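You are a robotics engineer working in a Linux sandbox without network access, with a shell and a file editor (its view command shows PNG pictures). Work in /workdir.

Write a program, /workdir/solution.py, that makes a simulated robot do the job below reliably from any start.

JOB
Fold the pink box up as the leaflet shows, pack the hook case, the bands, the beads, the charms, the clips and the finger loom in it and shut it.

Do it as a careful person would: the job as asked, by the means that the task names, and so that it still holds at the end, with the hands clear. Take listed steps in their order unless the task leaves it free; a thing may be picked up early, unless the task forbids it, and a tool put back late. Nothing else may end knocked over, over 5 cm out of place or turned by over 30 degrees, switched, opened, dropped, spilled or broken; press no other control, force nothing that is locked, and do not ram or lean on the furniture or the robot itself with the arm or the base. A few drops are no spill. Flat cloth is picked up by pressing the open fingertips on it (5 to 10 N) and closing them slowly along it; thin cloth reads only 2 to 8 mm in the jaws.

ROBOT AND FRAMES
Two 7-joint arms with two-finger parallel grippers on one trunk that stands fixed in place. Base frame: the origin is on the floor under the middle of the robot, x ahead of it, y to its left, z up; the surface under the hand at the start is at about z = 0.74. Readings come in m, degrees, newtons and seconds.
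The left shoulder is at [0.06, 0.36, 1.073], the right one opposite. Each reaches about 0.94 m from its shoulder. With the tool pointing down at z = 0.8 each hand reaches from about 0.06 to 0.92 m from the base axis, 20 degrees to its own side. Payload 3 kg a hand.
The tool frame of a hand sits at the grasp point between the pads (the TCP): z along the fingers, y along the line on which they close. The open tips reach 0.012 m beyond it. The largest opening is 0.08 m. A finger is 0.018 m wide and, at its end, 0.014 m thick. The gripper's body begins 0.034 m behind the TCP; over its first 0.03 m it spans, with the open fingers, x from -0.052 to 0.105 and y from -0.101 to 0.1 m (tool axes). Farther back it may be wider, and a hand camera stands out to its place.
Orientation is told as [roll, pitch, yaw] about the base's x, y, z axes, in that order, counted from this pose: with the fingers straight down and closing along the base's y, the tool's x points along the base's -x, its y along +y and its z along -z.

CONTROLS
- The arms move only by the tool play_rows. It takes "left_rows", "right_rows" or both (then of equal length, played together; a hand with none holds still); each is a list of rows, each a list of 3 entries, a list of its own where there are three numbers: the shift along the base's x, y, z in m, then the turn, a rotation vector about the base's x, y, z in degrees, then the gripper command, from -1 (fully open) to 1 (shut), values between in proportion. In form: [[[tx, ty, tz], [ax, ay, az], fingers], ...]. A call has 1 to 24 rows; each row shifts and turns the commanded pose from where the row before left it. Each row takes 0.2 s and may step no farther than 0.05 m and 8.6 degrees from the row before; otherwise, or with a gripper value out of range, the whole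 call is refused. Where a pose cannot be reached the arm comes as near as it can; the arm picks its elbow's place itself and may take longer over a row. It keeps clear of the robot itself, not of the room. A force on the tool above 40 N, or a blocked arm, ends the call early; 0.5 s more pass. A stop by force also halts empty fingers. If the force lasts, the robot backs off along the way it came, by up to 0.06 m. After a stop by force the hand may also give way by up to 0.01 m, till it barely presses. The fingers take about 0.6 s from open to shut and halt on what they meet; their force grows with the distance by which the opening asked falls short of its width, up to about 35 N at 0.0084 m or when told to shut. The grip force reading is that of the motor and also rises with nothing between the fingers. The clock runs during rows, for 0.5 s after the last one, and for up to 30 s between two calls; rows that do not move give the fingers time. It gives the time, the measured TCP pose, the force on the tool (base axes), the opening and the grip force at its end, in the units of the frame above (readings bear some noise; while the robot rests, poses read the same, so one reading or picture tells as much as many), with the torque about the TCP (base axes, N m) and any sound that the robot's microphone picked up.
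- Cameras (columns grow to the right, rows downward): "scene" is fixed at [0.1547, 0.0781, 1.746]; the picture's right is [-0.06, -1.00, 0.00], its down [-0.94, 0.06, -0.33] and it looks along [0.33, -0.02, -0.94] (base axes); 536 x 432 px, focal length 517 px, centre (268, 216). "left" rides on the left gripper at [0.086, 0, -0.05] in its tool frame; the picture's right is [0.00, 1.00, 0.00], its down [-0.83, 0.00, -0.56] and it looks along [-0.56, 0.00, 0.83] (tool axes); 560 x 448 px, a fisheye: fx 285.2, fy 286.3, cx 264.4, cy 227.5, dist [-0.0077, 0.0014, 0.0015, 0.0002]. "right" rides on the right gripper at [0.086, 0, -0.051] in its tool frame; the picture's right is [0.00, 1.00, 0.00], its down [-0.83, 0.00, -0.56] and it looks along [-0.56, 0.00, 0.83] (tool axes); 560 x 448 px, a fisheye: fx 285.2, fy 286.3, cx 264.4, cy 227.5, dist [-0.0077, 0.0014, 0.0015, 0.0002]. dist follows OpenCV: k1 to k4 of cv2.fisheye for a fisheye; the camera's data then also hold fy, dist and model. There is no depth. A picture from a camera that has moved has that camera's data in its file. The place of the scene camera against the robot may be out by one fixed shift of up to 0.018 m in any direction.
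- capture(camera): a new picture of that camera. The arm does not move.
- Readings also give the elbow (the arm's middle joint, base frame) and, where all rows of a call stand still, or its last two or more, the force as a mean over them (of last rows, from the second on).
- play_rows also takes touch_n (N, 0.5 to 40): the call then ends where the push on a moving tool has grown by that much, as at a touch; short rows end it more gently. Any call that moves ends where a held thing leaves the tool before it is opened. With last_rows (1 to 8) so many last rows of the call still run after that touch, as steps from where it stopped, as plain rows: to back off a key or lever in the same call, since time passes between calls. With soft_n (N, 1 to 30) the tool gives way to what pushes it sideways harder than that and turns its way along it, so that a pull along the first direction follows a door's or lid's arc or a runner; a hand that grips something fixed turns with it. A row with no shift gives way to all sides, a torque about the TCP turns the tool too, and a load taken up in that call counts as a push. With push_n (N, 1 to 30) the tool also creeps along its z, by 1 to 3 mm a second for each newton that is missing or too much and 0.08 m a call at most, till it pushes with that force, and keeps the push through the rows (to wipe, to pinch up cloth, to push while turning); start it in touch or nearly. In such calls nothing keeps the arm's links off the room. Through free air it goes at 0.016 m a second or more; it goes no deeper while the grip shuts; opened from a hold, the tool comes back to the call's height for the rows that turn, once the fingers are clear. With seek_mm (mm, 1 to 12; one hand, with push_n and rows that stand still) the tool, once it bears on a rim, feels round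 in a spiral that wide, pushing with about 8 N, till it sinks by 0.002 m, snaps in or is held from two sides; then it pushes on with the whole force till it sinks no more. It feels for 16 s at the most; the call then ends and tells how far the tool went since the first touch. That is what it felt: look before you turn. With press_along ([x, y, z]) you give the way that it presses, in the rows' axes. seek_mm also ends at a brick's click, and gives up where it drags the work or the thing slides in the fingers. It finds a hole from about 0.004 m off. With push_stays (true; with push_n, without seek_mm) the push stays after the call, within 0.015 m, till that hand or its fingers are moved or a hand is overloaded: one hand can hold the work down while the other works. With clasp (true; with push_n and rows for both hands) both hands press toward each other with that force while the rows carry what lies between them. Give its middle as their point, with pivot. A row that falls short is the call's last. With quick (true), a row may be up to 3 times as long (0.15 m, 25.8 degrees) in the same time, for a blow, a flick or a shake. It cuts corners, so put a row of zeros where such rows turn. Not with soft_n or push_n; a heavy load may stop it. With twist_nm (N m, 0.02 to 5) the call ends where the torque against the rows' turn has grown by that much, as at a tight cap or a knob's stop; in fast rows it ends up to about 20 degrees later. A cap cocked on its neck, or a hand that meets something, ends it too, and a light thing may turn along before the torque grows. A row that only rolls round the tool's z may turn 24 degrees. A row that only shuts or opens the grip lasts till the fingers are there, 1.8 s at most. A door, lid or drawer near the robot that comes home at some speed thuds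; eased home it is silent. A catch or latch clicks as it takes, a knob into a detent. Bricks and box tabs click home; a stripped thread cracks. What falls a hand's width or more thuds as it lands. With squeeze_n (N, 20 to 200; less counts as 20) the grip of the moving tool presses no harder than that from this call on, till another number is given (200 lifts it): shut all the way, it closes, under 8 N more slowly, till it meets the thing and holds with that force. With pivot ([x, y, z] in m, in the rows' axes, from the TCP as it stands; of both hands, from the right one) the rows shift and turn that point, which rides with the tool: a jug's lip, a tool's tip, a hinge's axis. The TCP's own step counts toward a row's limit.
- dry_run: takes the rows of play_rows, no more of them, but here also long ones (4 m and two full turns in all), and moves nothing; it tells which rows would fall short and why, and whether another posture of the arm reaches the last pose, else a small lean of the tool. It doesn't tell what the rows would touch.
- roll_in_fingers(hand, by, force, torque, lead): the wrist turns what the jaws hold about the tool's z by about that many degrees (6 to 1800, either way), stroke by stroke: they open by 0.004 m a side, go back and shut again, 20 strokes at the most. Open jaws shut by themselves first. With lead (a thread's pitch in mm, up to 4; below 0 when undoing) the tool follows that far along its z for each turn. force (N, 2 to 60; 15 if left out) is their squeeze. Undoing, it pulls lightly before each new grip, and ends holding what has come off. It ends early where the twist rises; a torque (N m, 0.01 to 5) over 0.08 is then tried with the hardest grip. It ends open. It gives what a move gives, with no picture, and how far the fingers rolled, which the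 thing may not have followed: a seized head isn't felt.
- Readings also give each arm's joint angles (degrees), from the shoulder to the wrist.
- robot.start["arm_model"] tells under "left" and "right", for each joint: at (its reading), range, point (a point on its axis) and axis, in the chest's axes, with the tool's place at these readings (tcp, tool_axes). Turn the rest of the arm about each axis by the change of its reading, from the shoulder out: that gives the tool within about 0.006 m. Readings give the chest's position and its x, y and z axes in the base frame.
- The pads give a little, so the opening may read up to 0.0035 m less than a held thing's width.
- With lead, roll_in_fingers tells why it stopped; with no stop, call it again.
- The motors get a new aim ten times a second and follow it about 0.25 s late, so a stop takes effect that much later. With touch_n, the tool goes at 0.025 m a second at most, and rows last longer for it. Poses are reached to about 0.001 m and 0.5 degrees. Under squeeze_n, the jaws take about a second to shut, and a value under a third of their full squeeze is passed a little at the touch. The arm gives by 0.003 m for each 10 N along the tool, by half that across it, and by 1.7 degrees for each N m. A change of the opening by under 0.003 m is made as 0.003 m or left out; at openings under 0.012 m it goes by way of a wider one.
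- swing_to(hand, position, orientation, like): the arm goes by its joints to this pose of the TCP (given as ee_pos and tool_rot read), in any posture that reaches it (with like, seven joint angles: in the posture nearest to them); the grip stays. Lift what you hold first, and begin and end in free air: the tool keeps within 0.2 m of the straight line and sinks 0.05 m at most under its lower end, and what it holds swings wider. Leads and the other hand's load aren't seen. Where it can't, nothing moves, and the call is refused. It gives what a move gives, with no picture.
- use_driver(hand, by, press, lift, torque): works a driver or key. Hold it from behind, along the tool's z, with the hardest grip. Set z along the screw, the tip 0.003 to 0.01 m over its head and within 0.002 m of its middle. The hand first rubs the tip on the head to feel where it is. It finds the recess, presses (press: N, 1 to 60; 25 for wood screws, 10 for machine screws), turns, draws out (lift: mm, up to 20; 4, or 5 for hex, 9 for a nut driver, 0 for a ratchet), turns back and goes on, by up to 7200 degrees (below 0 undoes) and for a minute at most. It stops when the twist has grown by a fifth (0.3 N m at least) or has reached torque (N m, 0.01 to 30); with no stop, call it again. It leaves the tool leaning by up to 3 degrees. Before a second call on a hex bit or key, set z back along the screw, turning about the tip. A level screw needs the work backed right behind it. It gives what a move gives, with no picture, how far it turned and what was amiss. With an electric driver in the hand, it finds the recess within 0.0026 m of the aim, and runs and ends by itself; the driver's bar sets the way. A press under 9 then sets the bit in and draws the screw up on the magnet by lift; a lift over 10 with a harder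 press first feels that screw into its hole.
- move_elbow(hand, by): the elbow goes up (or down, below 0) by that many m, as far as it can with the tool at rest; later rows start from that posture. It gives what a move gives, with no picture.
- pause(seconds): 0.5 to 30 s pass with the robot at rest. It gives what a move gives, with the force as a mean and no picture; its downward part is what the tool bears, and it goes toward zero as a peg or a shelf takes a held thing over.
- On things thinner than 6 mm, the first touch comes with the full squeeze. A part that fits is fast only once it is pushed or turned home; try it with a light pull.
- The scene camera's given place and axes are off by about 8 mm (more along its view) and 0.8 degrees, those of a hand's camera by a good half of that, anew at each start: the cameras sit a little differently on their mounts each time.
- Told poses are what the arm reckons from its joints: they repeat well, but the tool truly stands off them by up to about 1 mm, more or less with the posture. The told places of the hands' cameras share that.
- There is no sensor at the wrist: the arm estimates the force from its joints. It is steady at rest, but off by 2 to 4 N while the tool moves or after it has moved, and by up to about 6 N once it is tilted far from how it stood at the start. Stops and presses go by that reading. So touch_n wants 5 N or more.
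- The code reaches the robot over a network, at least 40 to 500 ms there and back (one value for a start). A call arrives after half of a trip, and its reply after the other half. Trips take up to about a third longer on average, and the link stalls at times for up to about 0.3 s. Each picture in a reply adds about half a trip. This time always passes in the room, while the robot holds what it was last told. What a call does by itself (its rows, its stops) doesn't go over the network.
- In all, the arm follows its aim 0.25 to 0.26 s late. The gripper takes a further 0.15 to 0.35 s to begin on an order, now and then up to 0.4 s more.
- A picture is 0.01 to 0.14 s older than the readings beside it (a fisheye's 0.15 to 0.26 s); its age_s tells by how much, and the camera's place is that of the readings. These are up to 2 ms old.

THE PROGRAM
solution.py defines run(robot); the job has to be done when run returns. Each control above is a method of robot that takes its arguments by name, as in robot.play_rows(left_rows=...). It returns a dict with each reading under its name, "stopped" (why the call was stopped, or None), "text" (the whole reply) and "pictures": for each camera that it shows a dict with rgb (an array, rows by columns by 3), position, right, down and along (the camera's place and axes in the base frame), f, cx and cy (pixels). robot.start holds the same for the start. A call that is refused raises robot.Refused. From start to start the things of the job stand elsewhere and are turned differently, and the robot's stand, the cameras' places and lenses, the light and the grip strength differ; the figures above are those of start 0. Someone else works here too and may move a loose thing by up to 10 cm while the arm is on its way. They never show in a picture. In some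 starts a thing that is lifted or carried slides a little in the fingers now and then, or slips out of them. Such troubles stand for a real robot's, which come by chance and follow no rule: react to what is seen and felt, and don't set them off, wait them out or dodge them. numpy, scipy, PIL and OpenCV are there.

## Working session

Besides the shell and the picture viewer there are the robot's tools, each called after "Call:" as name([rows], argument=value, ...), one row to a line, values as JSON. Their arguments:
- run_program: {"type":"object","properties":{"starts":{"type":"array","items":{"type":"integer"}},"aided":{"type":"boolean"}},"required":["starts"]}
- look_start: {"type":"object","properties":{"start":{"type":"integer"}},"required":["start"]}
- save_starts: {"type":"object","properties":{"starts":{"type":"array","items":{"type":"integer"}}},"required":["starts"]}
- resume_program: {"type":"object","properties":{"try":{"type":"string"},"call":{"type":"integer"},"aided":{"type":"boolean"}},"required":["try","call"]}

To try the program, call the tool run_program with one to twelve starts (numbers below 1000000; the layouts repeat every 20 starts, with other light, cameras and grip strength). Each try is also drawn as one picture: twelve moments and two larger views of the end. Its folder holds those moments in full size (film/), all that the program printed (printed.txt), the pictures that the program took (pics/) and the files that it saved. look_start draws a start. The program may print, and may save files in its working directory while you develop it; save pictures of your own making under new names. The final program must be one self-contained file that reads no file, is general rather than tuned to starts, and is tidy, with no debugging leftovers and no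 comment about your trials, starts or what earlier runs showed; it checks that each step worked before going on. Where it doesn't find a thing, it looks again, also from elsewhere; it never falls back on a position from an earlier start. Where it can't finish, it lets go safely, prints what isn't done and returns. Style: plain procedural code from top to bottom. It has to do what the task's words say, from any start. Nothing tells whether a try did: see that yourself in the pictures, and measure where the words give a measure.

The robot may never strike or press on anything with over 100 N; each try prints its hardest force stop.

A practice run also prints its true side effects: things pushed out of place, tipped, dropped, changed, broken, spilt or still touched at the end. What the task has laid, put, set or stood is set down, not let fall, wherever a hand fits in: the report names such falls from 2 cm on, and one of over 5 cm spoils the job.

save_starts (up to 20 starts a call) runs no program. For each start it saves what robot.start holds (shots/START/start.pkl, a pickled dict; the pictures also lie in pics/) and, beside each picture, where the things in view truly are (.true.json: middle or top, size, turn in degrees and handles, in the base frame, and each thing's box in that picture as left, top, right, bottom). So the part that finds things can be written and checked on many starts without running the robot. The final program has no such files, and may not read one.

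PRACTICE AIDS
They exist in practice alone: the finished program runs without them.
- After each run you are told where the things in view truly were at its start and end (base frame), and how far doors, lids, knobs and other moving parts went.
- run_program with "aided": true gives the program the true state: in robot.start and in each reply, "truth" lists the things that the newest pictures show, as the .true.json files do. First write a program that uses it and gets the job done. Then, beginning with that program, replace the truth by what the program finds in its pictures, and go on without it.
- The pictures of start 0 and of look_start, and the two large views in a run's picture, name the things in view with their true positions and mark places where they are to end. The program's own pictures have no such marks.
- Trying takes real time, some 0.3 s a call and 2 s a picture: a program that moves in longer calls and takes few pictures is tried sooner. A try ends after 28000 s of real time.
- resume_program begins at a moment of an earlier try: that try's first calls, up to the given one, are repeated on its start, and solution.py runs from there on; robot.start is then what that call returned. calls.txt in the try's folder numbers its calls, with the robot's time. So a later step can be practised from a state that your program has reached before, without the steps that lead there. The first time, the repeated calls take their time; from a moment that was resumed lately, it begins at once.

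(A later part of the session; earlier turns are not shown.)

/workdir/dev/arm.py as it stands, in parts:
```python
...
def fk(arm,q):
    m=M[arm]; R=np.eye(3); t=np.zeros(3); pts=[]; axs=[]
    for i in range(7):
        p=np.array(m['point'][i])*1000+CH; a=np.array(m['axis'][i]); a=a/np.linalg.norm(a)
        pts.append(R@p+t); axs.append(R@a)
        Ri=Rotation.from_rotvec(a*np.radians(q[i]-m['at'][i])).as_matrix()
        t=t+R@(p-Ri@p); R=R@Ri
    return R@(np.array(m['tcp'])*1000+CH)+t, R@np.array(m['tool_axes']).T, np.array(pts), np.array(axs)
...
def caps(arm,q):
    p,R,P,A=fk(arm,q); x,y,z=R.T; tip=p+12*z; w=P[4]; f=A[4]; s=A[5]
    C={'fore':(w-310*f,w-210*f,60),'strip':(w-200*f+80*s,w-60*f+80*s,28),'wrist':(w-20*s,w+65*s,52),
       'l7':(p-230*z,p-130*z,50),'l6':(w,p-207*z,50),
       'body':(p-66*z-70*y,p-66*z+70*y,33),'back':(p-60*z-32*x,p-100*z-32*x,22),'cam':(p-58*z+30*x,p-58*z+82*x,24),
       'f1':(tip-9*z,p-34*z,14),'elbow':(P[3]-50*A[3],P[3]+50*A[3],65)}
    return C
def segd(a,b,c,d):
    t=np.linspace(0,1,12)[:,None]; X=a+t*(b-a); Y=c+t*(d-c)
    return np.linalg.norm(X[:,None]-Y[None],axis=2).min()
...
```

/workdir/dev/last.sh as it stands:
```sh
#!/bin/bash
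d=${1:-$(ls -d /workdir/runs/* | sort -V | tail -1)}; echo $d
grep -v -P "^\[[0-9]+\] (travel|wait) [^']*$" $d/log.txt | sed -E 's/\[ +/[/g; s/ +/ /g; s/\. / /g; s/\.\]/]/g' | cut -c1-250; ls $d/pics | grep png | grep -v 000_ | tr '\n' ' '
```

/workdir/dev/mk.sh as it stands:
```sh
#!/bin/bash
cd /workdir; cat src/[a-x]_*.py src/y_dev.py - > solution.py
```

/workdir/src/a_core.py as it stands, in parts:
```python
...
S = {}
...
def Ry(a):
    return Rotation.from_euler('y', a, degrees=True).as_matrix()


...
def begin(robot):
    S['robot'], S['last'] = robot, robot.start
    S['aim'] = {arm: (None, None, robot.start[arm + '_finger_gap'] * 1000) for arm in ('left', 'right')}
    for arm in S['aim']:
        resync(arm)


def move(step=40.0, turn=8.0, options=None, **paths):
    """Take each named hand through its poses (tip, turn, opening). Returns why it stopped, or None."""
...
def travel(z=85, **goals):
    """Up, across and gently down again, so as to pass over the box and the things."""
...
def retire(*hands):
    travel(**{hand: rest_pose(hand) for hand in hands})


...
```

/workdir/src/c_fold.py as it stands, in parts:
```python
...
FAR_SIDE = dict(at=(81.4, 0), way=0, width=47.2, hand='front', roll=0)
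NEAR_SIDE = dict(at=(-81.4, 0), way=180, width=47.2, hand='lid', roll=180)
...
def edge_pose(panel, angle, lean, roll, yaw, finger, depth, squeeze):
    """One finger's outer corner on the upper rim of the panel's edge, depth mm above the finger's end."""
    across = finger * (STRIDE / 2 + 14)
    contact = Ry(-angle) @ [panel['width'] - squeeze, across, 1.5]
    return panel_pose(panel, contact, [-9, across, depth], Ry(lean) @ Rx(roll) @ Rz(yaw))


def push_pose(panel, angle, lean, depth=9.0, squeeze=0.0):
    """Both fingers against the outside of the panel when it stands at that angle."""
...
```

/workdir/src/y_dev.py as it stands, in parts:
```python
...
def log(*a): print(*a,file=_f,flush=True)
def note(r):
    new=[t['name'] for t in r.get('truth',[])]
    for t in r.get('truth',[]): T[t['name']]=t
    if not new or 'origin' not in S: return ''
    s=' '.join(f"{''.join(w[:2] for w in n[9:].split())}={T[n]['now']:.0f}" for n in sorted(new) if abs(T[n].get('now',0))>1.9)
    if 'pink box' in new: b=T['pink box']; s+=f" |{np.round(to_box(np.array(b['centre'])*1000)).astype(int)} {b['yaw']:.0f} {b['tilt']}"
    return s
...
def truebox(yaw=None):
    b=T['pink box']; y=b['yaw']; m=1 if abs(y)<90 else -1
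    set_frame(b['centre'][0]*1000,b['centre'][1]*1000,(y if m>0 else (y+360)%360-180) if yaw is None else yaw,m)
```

Call:
run_program(starts=[0], aided=true)

```text
start 0: the program ran to its end; ended at 187 s after 59 calls; force stops 2, the hardest at 40 N; side effects: none; picture: runs/025_start0/film.png
truly, at the start (base frame, m): pink box middle [0.547, -0.035, 0.741], turned -3.0 degrees; hook case middle [0.468, -0.328, 0.748], turned 177.0 degrees; pink box inside top [0.547, -0.034, 0.743], turned -3.0 degrees; bands middle [0.43, 0.358, 0.75], turned -51.0 degrees; beads middle [0.73, 0.337, 0.75], turned 147.0 degrees; charms middle [0.5, 0.336, 0.75], turned 171.0 degrees; clips middle [0.497, -0.255, 0.748], turned -115.0 degrees; finger loom middle [0.58, -0.271, 0.751], turned -18.0 degrees; pink box wall top middle [0.54, -0.157, 0.741], turned to -0.0 degrees (shut 90.0, open 0.0); pink box inner wall middle [0.538, -0.184, 0.741], turned to 0.0 degrees (shut 90.0, open 0.0); pink box front wall middle [0.541, -0.13, 0.741], turned to -0.0 degrees (shut 90.0, open 0.0); pink box lid flap middle [0.563, 0.235, 0.741], turned to 0.0 degrees (shut 90.0, open 0.0); pink box left front ear middle [0.436, -0.126, 0.741], turned to -0.0 degrees (shut 90.0, open 0.0); pink box right front ear middle [0.646, -0.139, 0.741], turned to -0.0 degrees (shut 90.0, open 0.0); pink box lid middle [0.558, 0.15, 0.741], turned to 0.0 degrees (shut 90.0, open 0.0); pink box left side middle [0.442, -0.029, 0.741], turned to -0.0 degrees (shut 90.0, open 0.0)
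truly, at the end (base frame, m): pink box middle [0.553, -0.009, 0.741], turned -23.0 degrees; hook case middle [0.468, -0.328, 0.748], turned 177.0 degrees; pink box inside top [0.554, -0.007, 0.743], turned -23.0 degrees; bands middle [0.43, 0.358, 0.75], turned -51.0 degrees; beads middle [0.73, 0.337, 0.75], turned 147.0 degrees; charms middle [0.5, 0.336, 0.75], turned 171.0 degrees; clips middle [0.497, -0.255, 0.748], turned -115.0 degrees; finger loom middle [0.58, -0.271, 0.751], turned -18.0 degrees; pink box left lid wing middle [0.538, 0.201, 0.742], turned to 0.5 degrees (shut 90.0, open 0.0); pink box right front ear middle [0.607, -0.137, 0.757], turned to -0.0 degrees (shut 90.0, open 0.0); pink box lid flap middle [0.657, 0.241, 0.742], turned to 0.2 degrees (shut 90.0, open 0.0); pink box lid middle [0.625, 0.162, 0.742], turned to -0.0 degrees (shut 90.0, open 0.0); pink box inner wall middle [0.496, -0.146, 0.742], turned to -0.0 degrees (shut 90.0, open 0.0); pink box left back ear middle [0.493, 0.119, 0.742], turned to 0.0 degrees (shut 90.0, open 0.0); pink box wall top middle [0.507, -0.122, 0.742], turned to -0.0 degrees (shut 90.0, open 0.0); pink box front wall middle [0.517, -0.097, 0.742], turned to 0.0 degrees (shut 90.0, open 0.0)
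truly, parts that move: pink box wall top turns from 90 (shut) to 0 (open) degrees: -0 at the start, -0 to -0 on the way, -0 at the end; pink box inner wall turns from 90 (shut) to 0 (open) degrees: 0 at the start, 0 to 0 on the way, -0 at the end; pink box front wall turns from 90 (shut) to 0 (open) degrees: -0 at the start, -0 to 0.2 on the way, 0 at the end; pink box lid flap turns from 90 (shut) to 0 (open) degrees: 0 at the start, 0 to 0.2 on the way, 0.2 at the end; pink box left front ear turns from 90 (shut) to 0 (open) degrees: -0 at the start, -0 to 0.1 on the way, 0.1 at the end; pink box right front ear turns from 90 (shut) to 0 (open) degrees: -0 at the start, -0 to -0 on the way, -0 at the end; pink box lid turns from 90 (shut) to 0 (open) degrees: 0 at the start, -0.1 to 0.1 on the way, -0 at the end; pink box left side turns from 90 (shut) to 0 (open) degrees: -0 at the start, -0 to 2.1 on the way, 0 at the end
```

```bash
cd /workdir; dev/last.sh | grep -v -E "catch_edge|hold_down"
```

```text
/workdir/runs/025_start0
[9] raise_edge f[77.8 0.5 38.3] F[6 0 -1] g20 risi=106 |[-2 -2 1] -4 0
[10] ease_off f[128.1 -0.6 33.7] F[-1 1 -1] g20 risi=53 |[1 -2 1] -4 0
[23] raise_edge l[-112 -1.2 20.8] F[2 0 -1] g20 ['left hand out of reach, approached as far as the arm can: row 9 (row 9: the arm would meet the other arm; short by 0.006 m and 1.0 degrees)'] risi=53 |[5 0 1] -3 0
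[24] ease_off l[-167.5 -0.5 16.6] F[2 1 0] g20 risi=53 |[0 0 1] -3 0
[26] fold_pair f[127.9 0.1 28.5] F[1 -1 1] g20 l[-167 -0.4 14 ] F[1 2 0] g20 ['left hand out of reach, approached as far as the arm can: row 1 (row 1: the arm would meet the other arm; short by 0.004 m and 0.0 degrees)'] risi=53 |[-1 -1 1] -3 0
[28] ease_off f[174.7 0.1 38 ] F[1 -1 1] g20 l[-222 -0.6 35.2] F[2 1 -2] g20 risi=53 |[-1 -1 1] -3 0
[35] fold_ears f[115.4 -67.3 34.5] F[7 -15 9] g0 risi=51 |[14 24 1] -20 0
[36] fold_ears f[134.6 -37.8 32.7] F[7 -11 5] g0 risi=51 |[22 37 1] -14 0
[38] fold_ears f[129.9 -104 29.1] F[1 0 -2] g0 risi=45 |[4 28 1] -22 0
[40] fold_ears f[24.7 -60.2 29.7] F[0 -2 -3] g0 |[4 27 1] -22 0
[41] fold_ears f[5.3 -33.2 29.6] F[3 -4 -1] g0 |[4 27 1] -22 0
[43] fold_ears f[7.5 -103.8 30.3] F[2 0 -2] g0 |[4 27 1] -23 0
[49] fold_ears l[45 60.1 18.6] F[1 1 0] g0 risi=43 |[4 27 1] -23 0
[50] fold_ears l[64.1 33.3 18.3] F[0 1 0] g0 risi=43 |[4 27 1] -23 0
[52] fold_ears l[61.8 103.7 18.3] F[0 -1 0] g0 risi=43 |[4 27 1] -23 0
[54] fold_ears l[-43.4 60.7 18.2] F[2 2 -1] g0 |[4 27 1] -23 0
[55] fold_ears l[-62.9 33.2 18.1] F[2 0 -1] g0 |[4 27 1] -23 0
[57] fold_ears l[-60.8 104.4 18.6] F[2 0 -1] g0 |[4 27 1] -23 0
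[59] cap scene |[4 27 1] -23 0
084_scene.png 
```

```bash
cd /workdir; sed -n 10,27p runs/025_start0/log.txt | sed -E 's/\[ +/[/g; s/ +/ /g' | cut -c1-260; grep -n stopped runs/025_start0/log.txt | cut -c1-200
```

```text
[10] ease_off f[128.1 -0.6 33.7] F[-1 1 -1] g20 risi=53 |[1 -2 1] -4 0
[11] travel f[89.4 -0.3 85.5] F[2 1 -1] g69 l[-150.1 -0.3 84.6] F[1 0 0] g20 risi=53 |[1 -1 1] -4 0
[12] travel f[34.9 0.3 13.9] F[1 -1 1] g69 risi=53 |[1 -1 1] -4 0
[13] hold_down f[35.4 0.9 5.2] F[-2 -1 10] g70 risi=53 |[2 -1 1] -4 0
[14] hold_down f[35.5 0.9 5. ] F[-8 -5 25] g70 risi=53 |[2 -1 1] -4 0
[15] travel l[-146.7 -0.9 7.8] F[1 1 0] g20 risi=53 |[2 -1 1] -4 0
[16] catch_edge l[-146.5 -1. 1.3] F[1 1 4] g20 risi=53 |[2 -1 1] -4 0
[17] catch_edge l[-136.8 -1.5 1.2] F[-8 2 6] g20 risi=53 |[3 -1 1] -4 0
[18] catch_edge l[-135.8 -1.3 1.2] F[-11 1 5] g20 risi=53 |[3 0 1] -3 0
[19] catch_edge l[-134.5 -1.3 3.7] F[-4 0 0] g20 lesi=2 risi=53 |[4 0 1] -3 0
[20] catch_edge l[-134.5 -1.2 3.7] F[-4 0 0] g20 lesi=2 risi=53 |[5 0 1] -3 0
[21] catch_edge l[-134.5 -1.2 3.7] F[-4 0 0] g20 lesi=2 risi=53 |[5 0 1] -3 0
[22] catch_edge l[-134.2 -1. 3.6] F[-4 0 -1] g20 ['left hand out of reach, approached as far as the arm can: row 5 (row 5: the arm would meet the other arm; short by 0.001 m and 3.0 degrees)'] lesi=2 risi=53 |[5 0 1] -3 0
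[23] raise_edge l[-112. -1.2 20.8] F[2 0 -1] g20 ['left hand out of reach, approached as far as the arm can: row 9 (row 9: the arm would meet the other arm; short by 0.006 m and 1.0 degrees)'] risi=53 |[5 0 1] -3 0
[24] ease_off l[-167.5 -0.5 16.6] F[2 1 0] g20 risi=53 |[0 0 1] -3 0
[25] travel f[131.1 -0.2 32.5] F[0 0 0] g20 l[-168.3 -0.8 15. ] F[2 1 0] g20 risi=53 |[-1 -1 1] -3 0
[26] fold_pair f[127.9 0.1 28.5] F[1 -1 1] g20 l[-167. -0.4 14. ] F[1 2 0] g20 ['left hand out of reach, approached as far as the arm can: row 1 (row 1: the arm would meet the other arm; short by 0.004 m and 0.0 degrees)'] risi=53 |[-1 -1 1] -3 0
[27] wait risi=53 |[-1 -1 1] -3 0
31:[31] hold_down l[-100.1  155.2    4.4] F[1 1 1] g70 ['stopped in row 7 (left hand): the force on the tool passed its limit at 40 N (the readings are from after the stop); the commanded pose is now 
33:[33] hold_down l[ -9.2 150.    2.9] F[-1  1  5] g69 ['stopped in row 9 (left hand): the force on the tool passed its limit at 40 N (the readings are from after the stop); the commanded pose is now 
```

```bash
cd /workdir; cat > /tmp/t.py <<'E'
exec(open('/workdir/dev/arm.py').read())
import json
np.set_printoptions(precision=0,suppress=True,linewidth=200)
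for run,ns in (('025_start0',(3,7,9,16,19,22,23,25,26)),('023_start0',(7,22,23)),('023_start16',(7,))):
  for l in open(f'/workdir/runs/{run}/joints.txt'):
    r=json.loads(l)
    if r['n'] in ns:
        Q={a:np.array(r[a+'_joint angles']) for a in ('left','right')}
        C={a:caps(a,Q[a]) for a in Q}
        best=sorted((round(segd(a[0],a[1],b[0],b[1])-a[2]-b[2]),n,k) for n,a in C['right'].items() for k,b in C['left'].items())[:3]
        K={a:fk(a,Q[a]) for a in Q}
        ch={a:[K[a][2][3],K[a][2][4],K[a][0]-207*K[a][1][:,2],K[a][0]-100*K[a][1][:,2],K[a][0]] for a in Q}
        sk=sorted((round(segd(ch['right'][i],ch['right'][i+1],ch['left'][j],ch['left'][j+1])),i,j) for i in range(4) for j in range(4))[:2]
        print(run[4:],r['n'],Q['left'],Q['right'],best,sk)
E
python3 /tmp/t.py
```

```text
start0 3 [ 45.  37.  -6. 120. -74.  12. 110.] [ 19.  -2.   4. 132.   0.  50.  23.] [(70, 'body', 'wrist'), (101, 'cam', 'l7'), (103, 'body', 'l7')] [(197, 3, 1), (197, 3, 2)]
start0 7 [ 46.  37.  -6. 120. -75.  12. 111.] [ 28.  49.  -0.  95. -11.  29.  34.] [(-28, 'wrist', 'strip'), (-17, 'cam', 'strip'), (-12, 'wrist', 'wrist')] [(168, 0, 1), (168, 0, 2)]
start0 9 [ 46.  37.  -6. 120. -75.  12. 110.] [18. 53. 11. 79.  3. 69. 28.] [(-6, 'cam', 'strip'), (27, 'f1', 'strip'), (41, 'body', 'strip')] [(148, 3, 3), (196, 3, 2)]
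start0 16 [ 26.  34.  19. 129. -21.  24.  65.] [20. 49. 10. 92.  4. 58. 29.] [(43, 'cam', 'strip'), (44, 'strip', 'l7'), (46, 'wrist', 'l7')] [(161, 0, 1), (161, 0, 2)]
start0 19 [ 23.  35.  22. 125. -18.  29.  60.] [20. 49. 10. 92.  4. 58. 29.] [(22, 'wrist', 'l7'), (23, 'strip', 'l7'), (24, 'cam', 'strip')] [(141, 0, 1), (141, 0, 2)]
start0 22 [ 23.  35.  22. 126. -18.  28.  60.] [20. 49. 10. 92.  4. 58. 29.] [(23, 'wrist', 'l7'), (24, 'strip', 'l7'), (26, 'cam', 'strip')] [(143, 0, 1), (143, 0, 2)]
start0 23 [ 27.  32.  17. 126. -23.  25.  65.] [20. 49. 10. 92.  4. 58. 29.] [(11, 'cam', 'strip'), (18, 'strip', 'l7'), (22, 'cam', 'back')] [(139, 0, 1), (139, 0, 2)]
start0 25 [ 20.  33.  26. 127. -11.  33.  55.] [23. 48.  5. 90. -5. 42. 33.] [(25, 'strip', 'l7'), (34, 'wrist', 'l7'), (41, 'wrist', 'l6')] [(161, 0, 1), (161, 0, 2)]
start0 26 [ 20.  33.  26. 127. -11.  33.  55.] [ 55.  56. -34.  88.  38.  48.  10.] [(30, 'strip', 'l7'), (32, 'fore', 'l7'), (47, 'strip', 'l6')] [(113, 0, 1), (113, 0, 2)]
start0 7 [ 73.  43. -34. 122. -66.  -1. 114.] [ 28.  50.  -0.  94. -11.  30.  34.] [(-20, 'wrist', 'strip'), (-9, 'strip', 'wrist'), (-4, 'wrist', 'wrist')] [(181, 0, 1), (181, 0, 2)]
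start0 22 [ 36.  33.  10. 124.  -1.  31.  48.] [20. 53. 10. 85.  4. 64. 28.] [(30, 'strip', 'l7'), (38, 'wrist', 'l7'), (44, 'wrist', 'l6')] [(147, 0, 1), (147, 0, 2)]
start0 23 [ 36.  33.  10. 124.  -1.  31.  48.] [20. 53. 10. 85.  4. 63. 28.] [(28, 'strip', 'l7'), (37, 'wrist', 'l7'), (42, 'wrist', 'l6')] [(145, 0, 1), (145, 0, 2)]
start16 7 [108.  41. -44. 139. -14.  10. 103.] [ 33.  39.   5. 116. -23.  18.  35.] [(-8, 'wrist', 'strip'), (-2, 'cam', 'strip'), (10, 'strip', 'wrist')] [(186, 0, 2), (187, 0, 1)]
```

```bash
cd /workdir; dev/mk.sh <<'E'
def pj(tag):
    r=S['last']; log(tag,np.round(r['left_joint angles']).astype(int),np.round(r['left_elbow'],2)*100,np.round(r['right_joint angles']).astype(int),np.round(r['right_elbow'],2)*100)
def run(robot):
    begin(robot); note(robot.start); truebox()
    S['origin'][2]+=60
    retire('front','lid'); pj('rest')
    for arm in ('left','right'):
        S['last']=robot.move_elbow(hand=arm,by=-0.13); pj('elbow '+S['last']['text'][:0])
    for y in (0,200):
        F=dict(FAR_SIDE,at=(81.4,y)); N=dict(NEAR_SIDE,at=(-81.4,y))
        travel(lid=([-55,y,7],Ry(-22),70),front=edge_pose(F,9,-9,-1,6,1,4,0)); pj('far')
        move(front=[push_pose(F,105,24)]); pj('far105')
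        move(front=[([35,y,7],Ry(22),70)],lid=[edge_pose(N,9,-9,-1,6,1,4,0)]); pj('near')
        move(lid=[push_pose(N,105,15)]); pj('near105')
        move(lid=[push_pose(N,143,16)],front=[push_pose(F,143,30)]); pj('squeeze')
        retire('front','lid'); pj('rest')
E
```

```text
(no output)
```

Call:
run_program(starts=[0,9], aided=true)

```text
start 0: the program ran to its end; ended at 40 s after 15 calls; force stops 0; side effects: none; picture: runs/026_start0/film.png
truly, at the start (base frame, m): pink box middle [0.547, -0.035, 0.741], turned -3.0 degrees; hook case middle [0.468, -0.328, 0.748], turned 177.0 degrees; pink box inside top [0.547, -0.034, 0.743], turned -3.0 degrees; bands middle [0.43, 0.358, 0.75], turned -51.0 degrees; beads middle [0.73, 0.337, 0.75], turned 147.0 degrees; charms middle [0.5, 0.336, 0.75], turned 171.0 degrees; clips middle [0.497, -0.255, 0.748], turned -115.0 degrees; finger loom middle [0.58, -0.271, 0.751], turned -18.0 degrees; pink box wall top middle [0.54, -0.157, 0.741], turned to -0.0 degrees (shut 90.0, open 0.0); pink box inner wall middle [0.538, -0.184, 0.741], turned to 0.0 degrees (shut 90.0, open 0.0); pink box front wall middle [0.541, -0.13, 0.741], turned to -0.0 degrees (shut 90.0, open 0.0); pink box lid flap middle [0.563, 0.235, 0.741], turned to 0.0 degrees (shut 90.0, open 0.0); pink box left front ear middle [0.436, -0.126, 0.741], turned to -0.0 degrees (shut 90.0, open 0.0); pink box right front ear middle [0.646, -0.139, 0.741], turned to -0.0 degrees (shut 90.0, open 0.0); pink box lid middle [0.558, 0.15, 0.741], turned to 0.0 degrees (shut 90.0, open 0.0); pink box left side middle [0.442, -0.029, 0.741], turned to -0.0 degrees (shut 90.0, open 0.0)
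truly, at the end (base frame, m): pink box middle [0.547, -0.035, 0.741], turned -3.0 degrees; hook case middle [0.468, -0.328, 0.748], turned 177.0 degrees; pink box inside top [0.547, -0.034, 0.743], turned -3.0 degrees; bands middle [0.43, 0.358, 0.75], turned -51.0 degrees; beads middle [0.73, 0.337, 0.75], turned 147.0 degrees; charms middle [0.5, 0.336, 0.75], turned 171.0 degrees; clips middle [0.497, -0.255, 0.748], turned -115.0 degrees; finger loom middle [0.58, -0.271, 0.751], turned -18.0 degrees; pink box inner wall middle [0.538, -0.184, 0.741], turned to 0.0 degrees (shut 90.0, open 0.0); pink box lid flap middle [0.563, 0.235, 0.741], turned to 0.0 degrees (shut 90.0, open 0.0); pink box wall top middle [0.54, -0.157, 0.741], turned to -0.0 degrees (shut 90.0, open 0.0); pink box left front ear middle [0.436, -0.126, 0.741], turned to -0.0 degrees (shut 90.0, open 0.0); pink box front wall middle [0.541, -0.13, 0.741], turned to -0.0 degrees (shut 90.0, open 0.0); pink box lid middle [0.558, 0.15, 0.741], turned to 0.0 degrees (shut 90.0, open 0.0); pink box left lid wing middle [0.463, 0.158, 0.741], turned to 0.0 degrees (shut 90.0, open 0.0); pink box right front ear middle [0.646, -0.139, 0.741], turned to -0.0 degrees (shut 90.0, open 0.0)
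truly, parts that move: pink box wall top turns from 90 (shut) to 0 (open) degrees: -0 at the start, -0 to -0 on the way, -0 at the end; pink box inner wall turns from 90 (shut) to 0 (open) degrees: 0 at the start, 0 to 0 on the way, 0 at the end; pink box front wall turns from 90 (shut) to 0 (open) degrees: -0 at the start, -0 to -0 on the way, -0 at the end; pink box lid flap turns from 90 (shut) to 0 (open) degrees: 0 at the start, 0 to 0 on the way, 0 at the end; pink box left front ear turns from 90 (shut) to 0 (open) degrees: -0 at the start, -0 to -0 on the way, -0 at the end; pink box right front ear turns from 90 (shut) to 0 (open) degrees: -0 at the start, -0 to -0 on the way, -0 at the end; pink box lid turns from 90 (shut) to 0 (open) degrees: 0 at the start, 0 to 0 on the way, 0 at the end; pink box left side turns from 90 (shut) to 0 (open) degrees: -0 at the start, -0 to -0 on the way, -0 at the end

start 9: the program ran to its end; ended at 39 s after 15 calls; force stops 0; side effects: none; picture: runs/026_start9/film.png
truly, at the start (base frame, m): pink box middle [0.469, 0.052, 0.741], turned 2.0 degrees; hook case middle [0.499, -0.255, 0.748], turned -94.0 degrees; pink box inside top [0.469, 0.053, 0.743], turned 2.0 degrees; bands middle [0.357, 0.463, 0.75], turned 56.0 degrees; beads middle [0.456, 0.556, 0.75], turned 76.0 degrees; charms middle [0.464, 0.417, 0.75], turned -15.0 degrees; clips middle [0.311, -0.136, 0.748], turned -26.0 degrees; finger loom middle [0.425, -0.198, 0.751], turned -59.0 degrees; pink box lid flap middle [0.459, 0.322, 0.741], turned to 0.0 degrees (shut 90.0, open 0.0); pink box right front ear middle [0.577, -0.042, 0.741], turned to -0.0 degrees (shut 90.0, open 0.0); pink box left lid wing middle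 [0.367, 0.236, 0.741], turned to 0.0 degrees (shut 90.0, open 0.0); pink box lid middle [0.462, 0.237, 0.741], turned to -0.0 degrees (shut 90.0, open 0.0); pink box right side middle [0.574, 0.055, 0.741], turned to -0.0 degrees (shut 90.0, open 0.0); pink box front wall middle [0.472, -0.044, 0.741], turned to -0.0 degrees (shut 90.0, open 0.0); pink box wall top middle [0.473, -0.07, 0.741], turned to -0.0 degrees (shut 90.0, open 0.0); pink box inner wall middle [0.474, -0.097, 0.741], turned to 0.0 degrees (shut 90.0, open 0.0)
truly, at the end (base frame, m): pink box middle [0.469, 0.052, 0.741], turned 2.0 degrees; hook case middle [0.499, -0.255, 0.748], turned -94.0 degrees; pink box inside top [0.469, 0.053, 0.743], turned 2.0 degrees; bands middle [0.357, 0.463, 0.75], turned 56.0 degrees; beads middle [0.456, 0.556, 0.75], turned 76.0 degrees; charms middle [0.464, 0.417, 0.75], turned -15.0 degrees; clips middle [0.311, -0.136, 0.748], turned -26.0 degrees; finger loom middle [0.425, -0.198, 0.751], turned -59.0 degrees; pink box inner wall middle [0.474, -0.097, 0.741], turned to 0.0 degrees (shut 90.0, open 0.0); pink box lid flap middle [0.459, 0.322, 0.741], turned to 0.0 degrees (shut 90.0, open 0.0); pink box wall top middle [0.473, -0.07, 0.741], turned to -0.0 degrees (shut 90.0, open 0.0); pink box left front ear middle [0.367, -0.049, 0.741], turned to -0.0 degrees (shut 90.0, open 0.0); pink box front wall middle [0.472, -0.044, 0.741], turned to -0.0 degrees (shut 90.0, open 0.0); pink box lid middle [0.462, 0.237, 0.741], turned to -0.0 degrees (shut 90.0, open 0.0); pink box left lid wing middle [0.367, 0.236, 0.741], turned to 0.0 degrees (shut 90.0, open 0.0); pink box right lid wing middle [0.557, 0.243, 0.741], turned to 0.0 degrees (shut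 90.0, open 0.0)
truly, parts that move: pink box lid flap turns from 90 (shut) to 0 (open) degrees: 0 at the start, 0 to 0 on the way, 0 at the end; pink box right front ear turns from 90 (shut) to 0 (open) degrees: -0 at the start, -0 to -0 on the way, -0 at the end; pink box left lid wing turns from 90 (shut) to 0 (open) degrees: 0 at the start, 0 to 0 on the way, 0 at the end; pink box lid turns from 90 (shut) to 0 (open) degrees: -0 at the start, -0 to -0 on the way, -0 at the end; pink box right side turns from 90 (shut) to 0 (open) degrees: -0 at the start, -0 to -0 on the way, -0 at the end; pink box front wall turns from 90 (shut) to 0 (open) degrees: -0 at the start, -0 to -0 on the way, -0 at the end; pink box wall top turns from 90 (shut) to 0 (open) degrees: -0 at the start, -0 to -0 on the way, -0 at the end; pink box inner wall turns from 90 (shut) to 0 (open) degrees: 0 at the start, 0 to 0 on the way, 0 at the end
```

```bash
cd /workdir; for d in $(ls -d runs/* | sort -V | tail -2); do grep -E "^[a-z]|'" $d/log.txt | sed -E 's/\[ +/[/g; s/ +/ /g; s/\. / /g' | cut -c1-250; done
```

```text
rest [6 2 7 137 0 41 11] [15 34 139.] [15 -1 0 141 0 40 18] [13 -34 139.]
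elbow [-72 48 90 133 -57 63 49] [21 56 128.] [15 -1 0 141 0 40 18] [13 -34 139.]
elbow [-72 48 90 133 -57 63 49] [21 56 128.] [-74 -34 88 138 45 53 -13] [9 -17 134.]
[4] travel l[-42.7 102.5 101.1] F[2 0 0] g70 f[99.7 -49.1 97.2] F[0 0 -1] g20 ['left hand out of reach, approached as far as the arm can: row 7 (row 7: the arm would meet the other arm; short by 0.033 m and 3.0 degrees)'] |[0 0 -59] -3 0
far [-45 42 80 133 -71 50 79] [27 46 130.] [-17 35 46 108 -40 47 50] [29 -37 130.]
far105 [-45 42 80 133 -71 50 79] [27 46 130.] [-18 44 52 93 -18 81 43] [32 -37 127.]
near [-45 51 84 130 -43 69 71] [30 48 127.] [-22 39 54 107 -18 71 45] [30 -39 129.]
near105 [-50 43 88 133 -60 56 73] [26 47 130.] [-22 39 54 107 -18 71 45] [30 -39 129.]
squeeze [-46 43 83 131 -63 55 73] [27 46 130.] [-17 46 52 93 -16 84 43] [33 -38 126.]
rest [-81 53 100 120 -49 86 35] [18 59 128.] [-45 -29 52 142 27 61 -6] [3 -24 137.]
far [-83 51 90 146 -80 51 61] [17 59 127.] [-109 -58 131 74 40 62 20] [21 -10 120.]
far105 [-83 51 90 146 -80 51 61] [17 59 127.] [-128 -64 142 45 48 102 30] [29 -14 116.]
near [-81 53 93 142 -49 75 53] [18 59 127.] [-114 -55 138 70 47 90 26] [23 -12 120.]
near105 [-88 53 99 146 -67 60 55] [15 60 127.] [-114 -55 138 70 47 90 26] [23 -12 120.]
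squeeze [-83 52 94 143 -70 58 55] [17 59 127.] [-129 -65 143 44 50 107 31] [30 -15 115.]
rest [-81 52 99 120 -48 85 34] [18 58 128.] [-54 -36 60 142 34 65 -12] [3 -20 135.]
rest [-2 -17 7 158 4 38 4] [5 35 140.] [24 -5 4 146 1 39 25] [11 -33 139.]
elbow [-68 -54 75 153 60 65 -37] [4 10 127.] [24 -5 4 146 1 39 25] [11 -33 139.]
elbow [-68 -54 75 153 60 65 -37] [4 10 127.] [-58 -55 84 141 62 68 -17] [-0 -10 126.]
[4] travel l[-43.5 94.5 100.4] F[1 0 0] g70 f[98.9 -49.5 95.8] F[0 2 -1] g20 ['left hand out of reach, approached as far as the arm can: row 7 (row 7: the arm would meet the other arm; short by 0.025 m and 2.0 degrees)'] |[0 0 -59] 2 0
far [-26 -16 64 160 17 17 25] [5 27 139.] [-8 33 48 112 -40 46 56] [28 -33 131.]
far105 [-26 -16 64 160 17 17 25] [5 27 139.] [-11 42 55 99 -16 77 48] [31 -34 128.]
near [-16 -15 52 153 27 54 22] [4 29 139.] [-14 38 57 111 -17 68 51] [30 -35 129.]
near105 [-14 -24 53 158 26 33 18] [-0 28 138.] [-14 38 57 111 -17 68 51] [30 -35 129.]
squeeze [-20 -18 57 156 20 28 21] [3 28 139.] [-11 44 55 99 -14 79 48] [32 -34 127.]
rest [-30 -22 20 144 7 64 -13] [4 31 140.] [-30 -37 51 147 32 64 -3] [-3 -23 136.]
far [54 -36 -66 167 -70 32 52] [3 53 135.] [-97 -59 128 73 42 63 24] [16 -7 119.]
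far105 [54 -36 -66 167 -70 32 52] [3 53 135.] [-116 -63 139 48 50 100 34] [24 -11 116.]
near [59 -43 -64 164 -39 65 42] [3 56 133.] [-105 -54 139 70 47 89 30] [19 -9 121.]
near105 [51 -48 -59 168 -57 50 44] [-2 56 132.] [-105 -54 139 70 47 89 30] [19 -9 121.]
squeeze [55 -42 -63 165 -59 44 45] [1 55 133.] [-118 -63 144 48 51 103 35] [25 -11 116.]
rest [59 -45 -61 142 -38 77 25] [2 56 132.] [-32 -38 52 147 33 65 -4] [-4 -22 135.]
```

```bash
cd /workdir; ls; ls src dev; cat src/a_core.py; cat dev/mk.sh dev/last.sh
```

```text
dev
pics
runs
shots
solution.py
src
start0
view
dev:
arm.py
last.sh
lib0.py
mk.sh
sheet.py
top.py
util.py

src:
a_core.py
c_fold.py
y_dev.py
import numpy as np
import cv2
from scipy.optimize import least_squares
from scipy.spatial.transform import Rotation

TABLE = 740.0
TIP = 12.0
DOWN = np.diag([-1.0, 1.0, -1.0])
S = {}


class Trouble(Exception):
    """A step could not be done."""


# ---------------------------------------------------------------- moving

def Rx(a):
    return Rotation.from_euler('x', a, degrees=True).as_matrix()


def Ry(a):
    return Rotation.from_euler('y', a, degrees=True).as_matrix()


def Rz(a):
    return Rotation.from_euler('z', a, degrees=True).as_matrix()


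def sin(a):
    return np.sin(np.radians(a))


def cos(a):
    return np.cos(np.radians(a))


def set_frame(x, y, yaw, mirror):
    """Work in the box's frame: mm, x away from the robot, y toward the lid, z up from the table."""
    S['origin'] = np.array([x, y, TABLE])
    S['yaw'], S['mirror'] = yaw, mirror
    S['flip'] = np.diag([1.0, mirror, 1.0])
    S['axes'] = Rz(yaw) @ S['flip']
    S['arm'] = {'lid': 'left', 'front': 'right'} if mirror > 0 else {'lid': 'right', 'front': 'left'}


def to_world(p):
    return S['origin'] + np.asarray(p, float) @ S['axes'].T


def to_box(p):
    return (np.asarray(p, float) - S['origin']) @ S['axes']


def measured(arm):
    """The fingertips' middle and the tool's axes, in the base frame."""
    axes = Rotation.from_euler('xyz', S['last'][arm + '_tool_rot'], degrees=True).as_matrix() @ DOWN
    return np.array(S['last'][arm + '_ee_pos']) * 1000 + TIP * axes[:, 2], axes


def where(hand):
    """A hand's pose in the box's frame: fingertips, turn from straight down, opening asked."""
    arm = S['arm'][hand]
    tip, axes = measured(arm)
    return to_box(tip), S['axes'].T @ axes @ S['flip'] @ DOWN, S['aim'][arm][2]


def force(hand):
    return np.array(S['last'][S['arm'][hand] + '_wrist_force']) @ S['axes']


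def opening(hand):
    return S['last'][S['arm'][hand] + '_finger_gap'] * 1000


def resync(arm):
    tip, axes = measured(arm)
    S['aim'][arm] = (tip - TIP * axes[:, 2], axes, S['aim'][arm][2])


def begin(robot):
    S['robot'], S['last'] = robot, robot.start
    S['aim'] = {arm: (None, None, robot.start[arm + '_finger_gap'] * 1000) for arm in ('left', 'right')}
    for arm in S['aim']:
        resync(arm)


def move(step=40.0, turn=8.0, options=None, **paths):
    """Take each named hand through its poses (tip, turn, opening). Returns why it stopped, or None."""
    arms = {hand: S['arm'][hand] for hand in paths}
    rows = {arm: [] for arm in arms.values()}
    for poses in zip(*paths.values()):
        legs, count = {}, 1
        for arm, (tip, tilt, gap) in zip(arms.values(), poses):
            axes = S['axes'] @ tilt @ DOWN @ S['flip']
            tcp = to_world(tip) - TIP * axes[:, 2]
            shift = tcp - S['aim'][arm][0]
            spin = Rotation.from_matrix(axes @ S['aim'][arm][1].T).as_rotvec(degrees=True)
            count = max(count, int(np.ceil(max(np.linalg.norm(shift) / step, np.linalg.norm(spin) / turn))))
            legs[arm] = shift, spin, float(np.clip(1 - gap / 40, -1, 1))
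            S['aim'][arm] = tcp, axes, gap
        for arm, (shift, spin, grip) in legs.items():
            rows[arm] += [[(shift / count / 1000).tolist(), (spin / count).tolist(), grip]] * count
    total = len(next(iter(rows.values())))
    for first in range(0, total, 24):
        S['last'] = S['robot'].play_rows(**{arm + '_rows': r[first:first + 24] for arm, r in rows.items()},
                                         **(options or {}))
        trace(paths)  #DEV
        if S['last']['stopped']:
            for arm in rows:
                resync(arm)
            return S['last']['stopped']
    return None


def wait(seconds):
    S['last'] = S['robot'].pause(seconds=seconds)
    trace([])  #DEV


def shifted(pose, by):
    return np.add(pose[0], by), pose[1], pose[2]


def raised(pose, z):
    return np.array([pose[0][0], pose[0][1], z]), pose[1], pose[2]


def aimed(hand):
    """The pose last asked of a hand, in the box's frame."""
    tcp, axes, gap = S['aim'][S['arm'][hand]]
    return to_box(tcp + TIP * axes[:, 2]), S['axes'].T @ axes @ S['flip'] @ DOWN, gap


def rest_pose(hand):
    side = 1 if hand == 'lid' else -1
    return np.array([-20.0, 40 + side * 240, 130]), np.eye(3), 0


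def travel(z=85, **goals):
    """Up, across and gently down again, so as to pass over the box and the things."""
    paths = {}
    for hand, goal in goals.items():
        now = aimed(hand)
        top = max(z, goal[0][2])
        paths[hand] = [raised(now, max(z, now[0][2])), raised(goal, top)]
        paths[hand] += [raised(goal, min(top, goal[0][2] + h)) for h in (22, 8, 0)]
    move(turn=8.4, **paths)


def retire(*hands):
    travel(**{hand: rest_pose(hand) for hand in hands})


def hold_down(hand, x, y, tilt, newtons=26, gap=70):
    """Pin the card to the table with both fingertips, until the hand is moved again."""
    pose = np.array([x, y, 3 + 9 * np.sqrt(1 - tilt[2, 2] ** 2)]), tilt, gap
    travel(**{hand: shifted(pose, [0, 0, 7])})
    free = force(hand)[2]
    move(step=2, **{hand: [shifted(pose, [0, 0, -6])]})
    more = np.clip((newtons - force(hand)[2] + free) / 2.6, 0, 8)
    move(step=3, **{hand: [shifted(pose, [0, 0, -6 - more])]})
#!/bin/bash
cd /workdir; cat src/[a-x]_*.py src/y_dev.py - > solution.py
#!/bin/bash
d=${1:-$(ls -d /workdir/runs/* | sort -V | tail -1)}; echo $d
grep -v -P "^\[[0-9]+\] (travel|wait) [^']*$" $d/log.txt | sed -E 's/\[ +/[/g; s/ +/ /g; s/\. / /g; s/\.\]/]/g' | cut -c1-250; ls $d/pics | grep png | grep -v 000_ | tr '\n' ' '
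```

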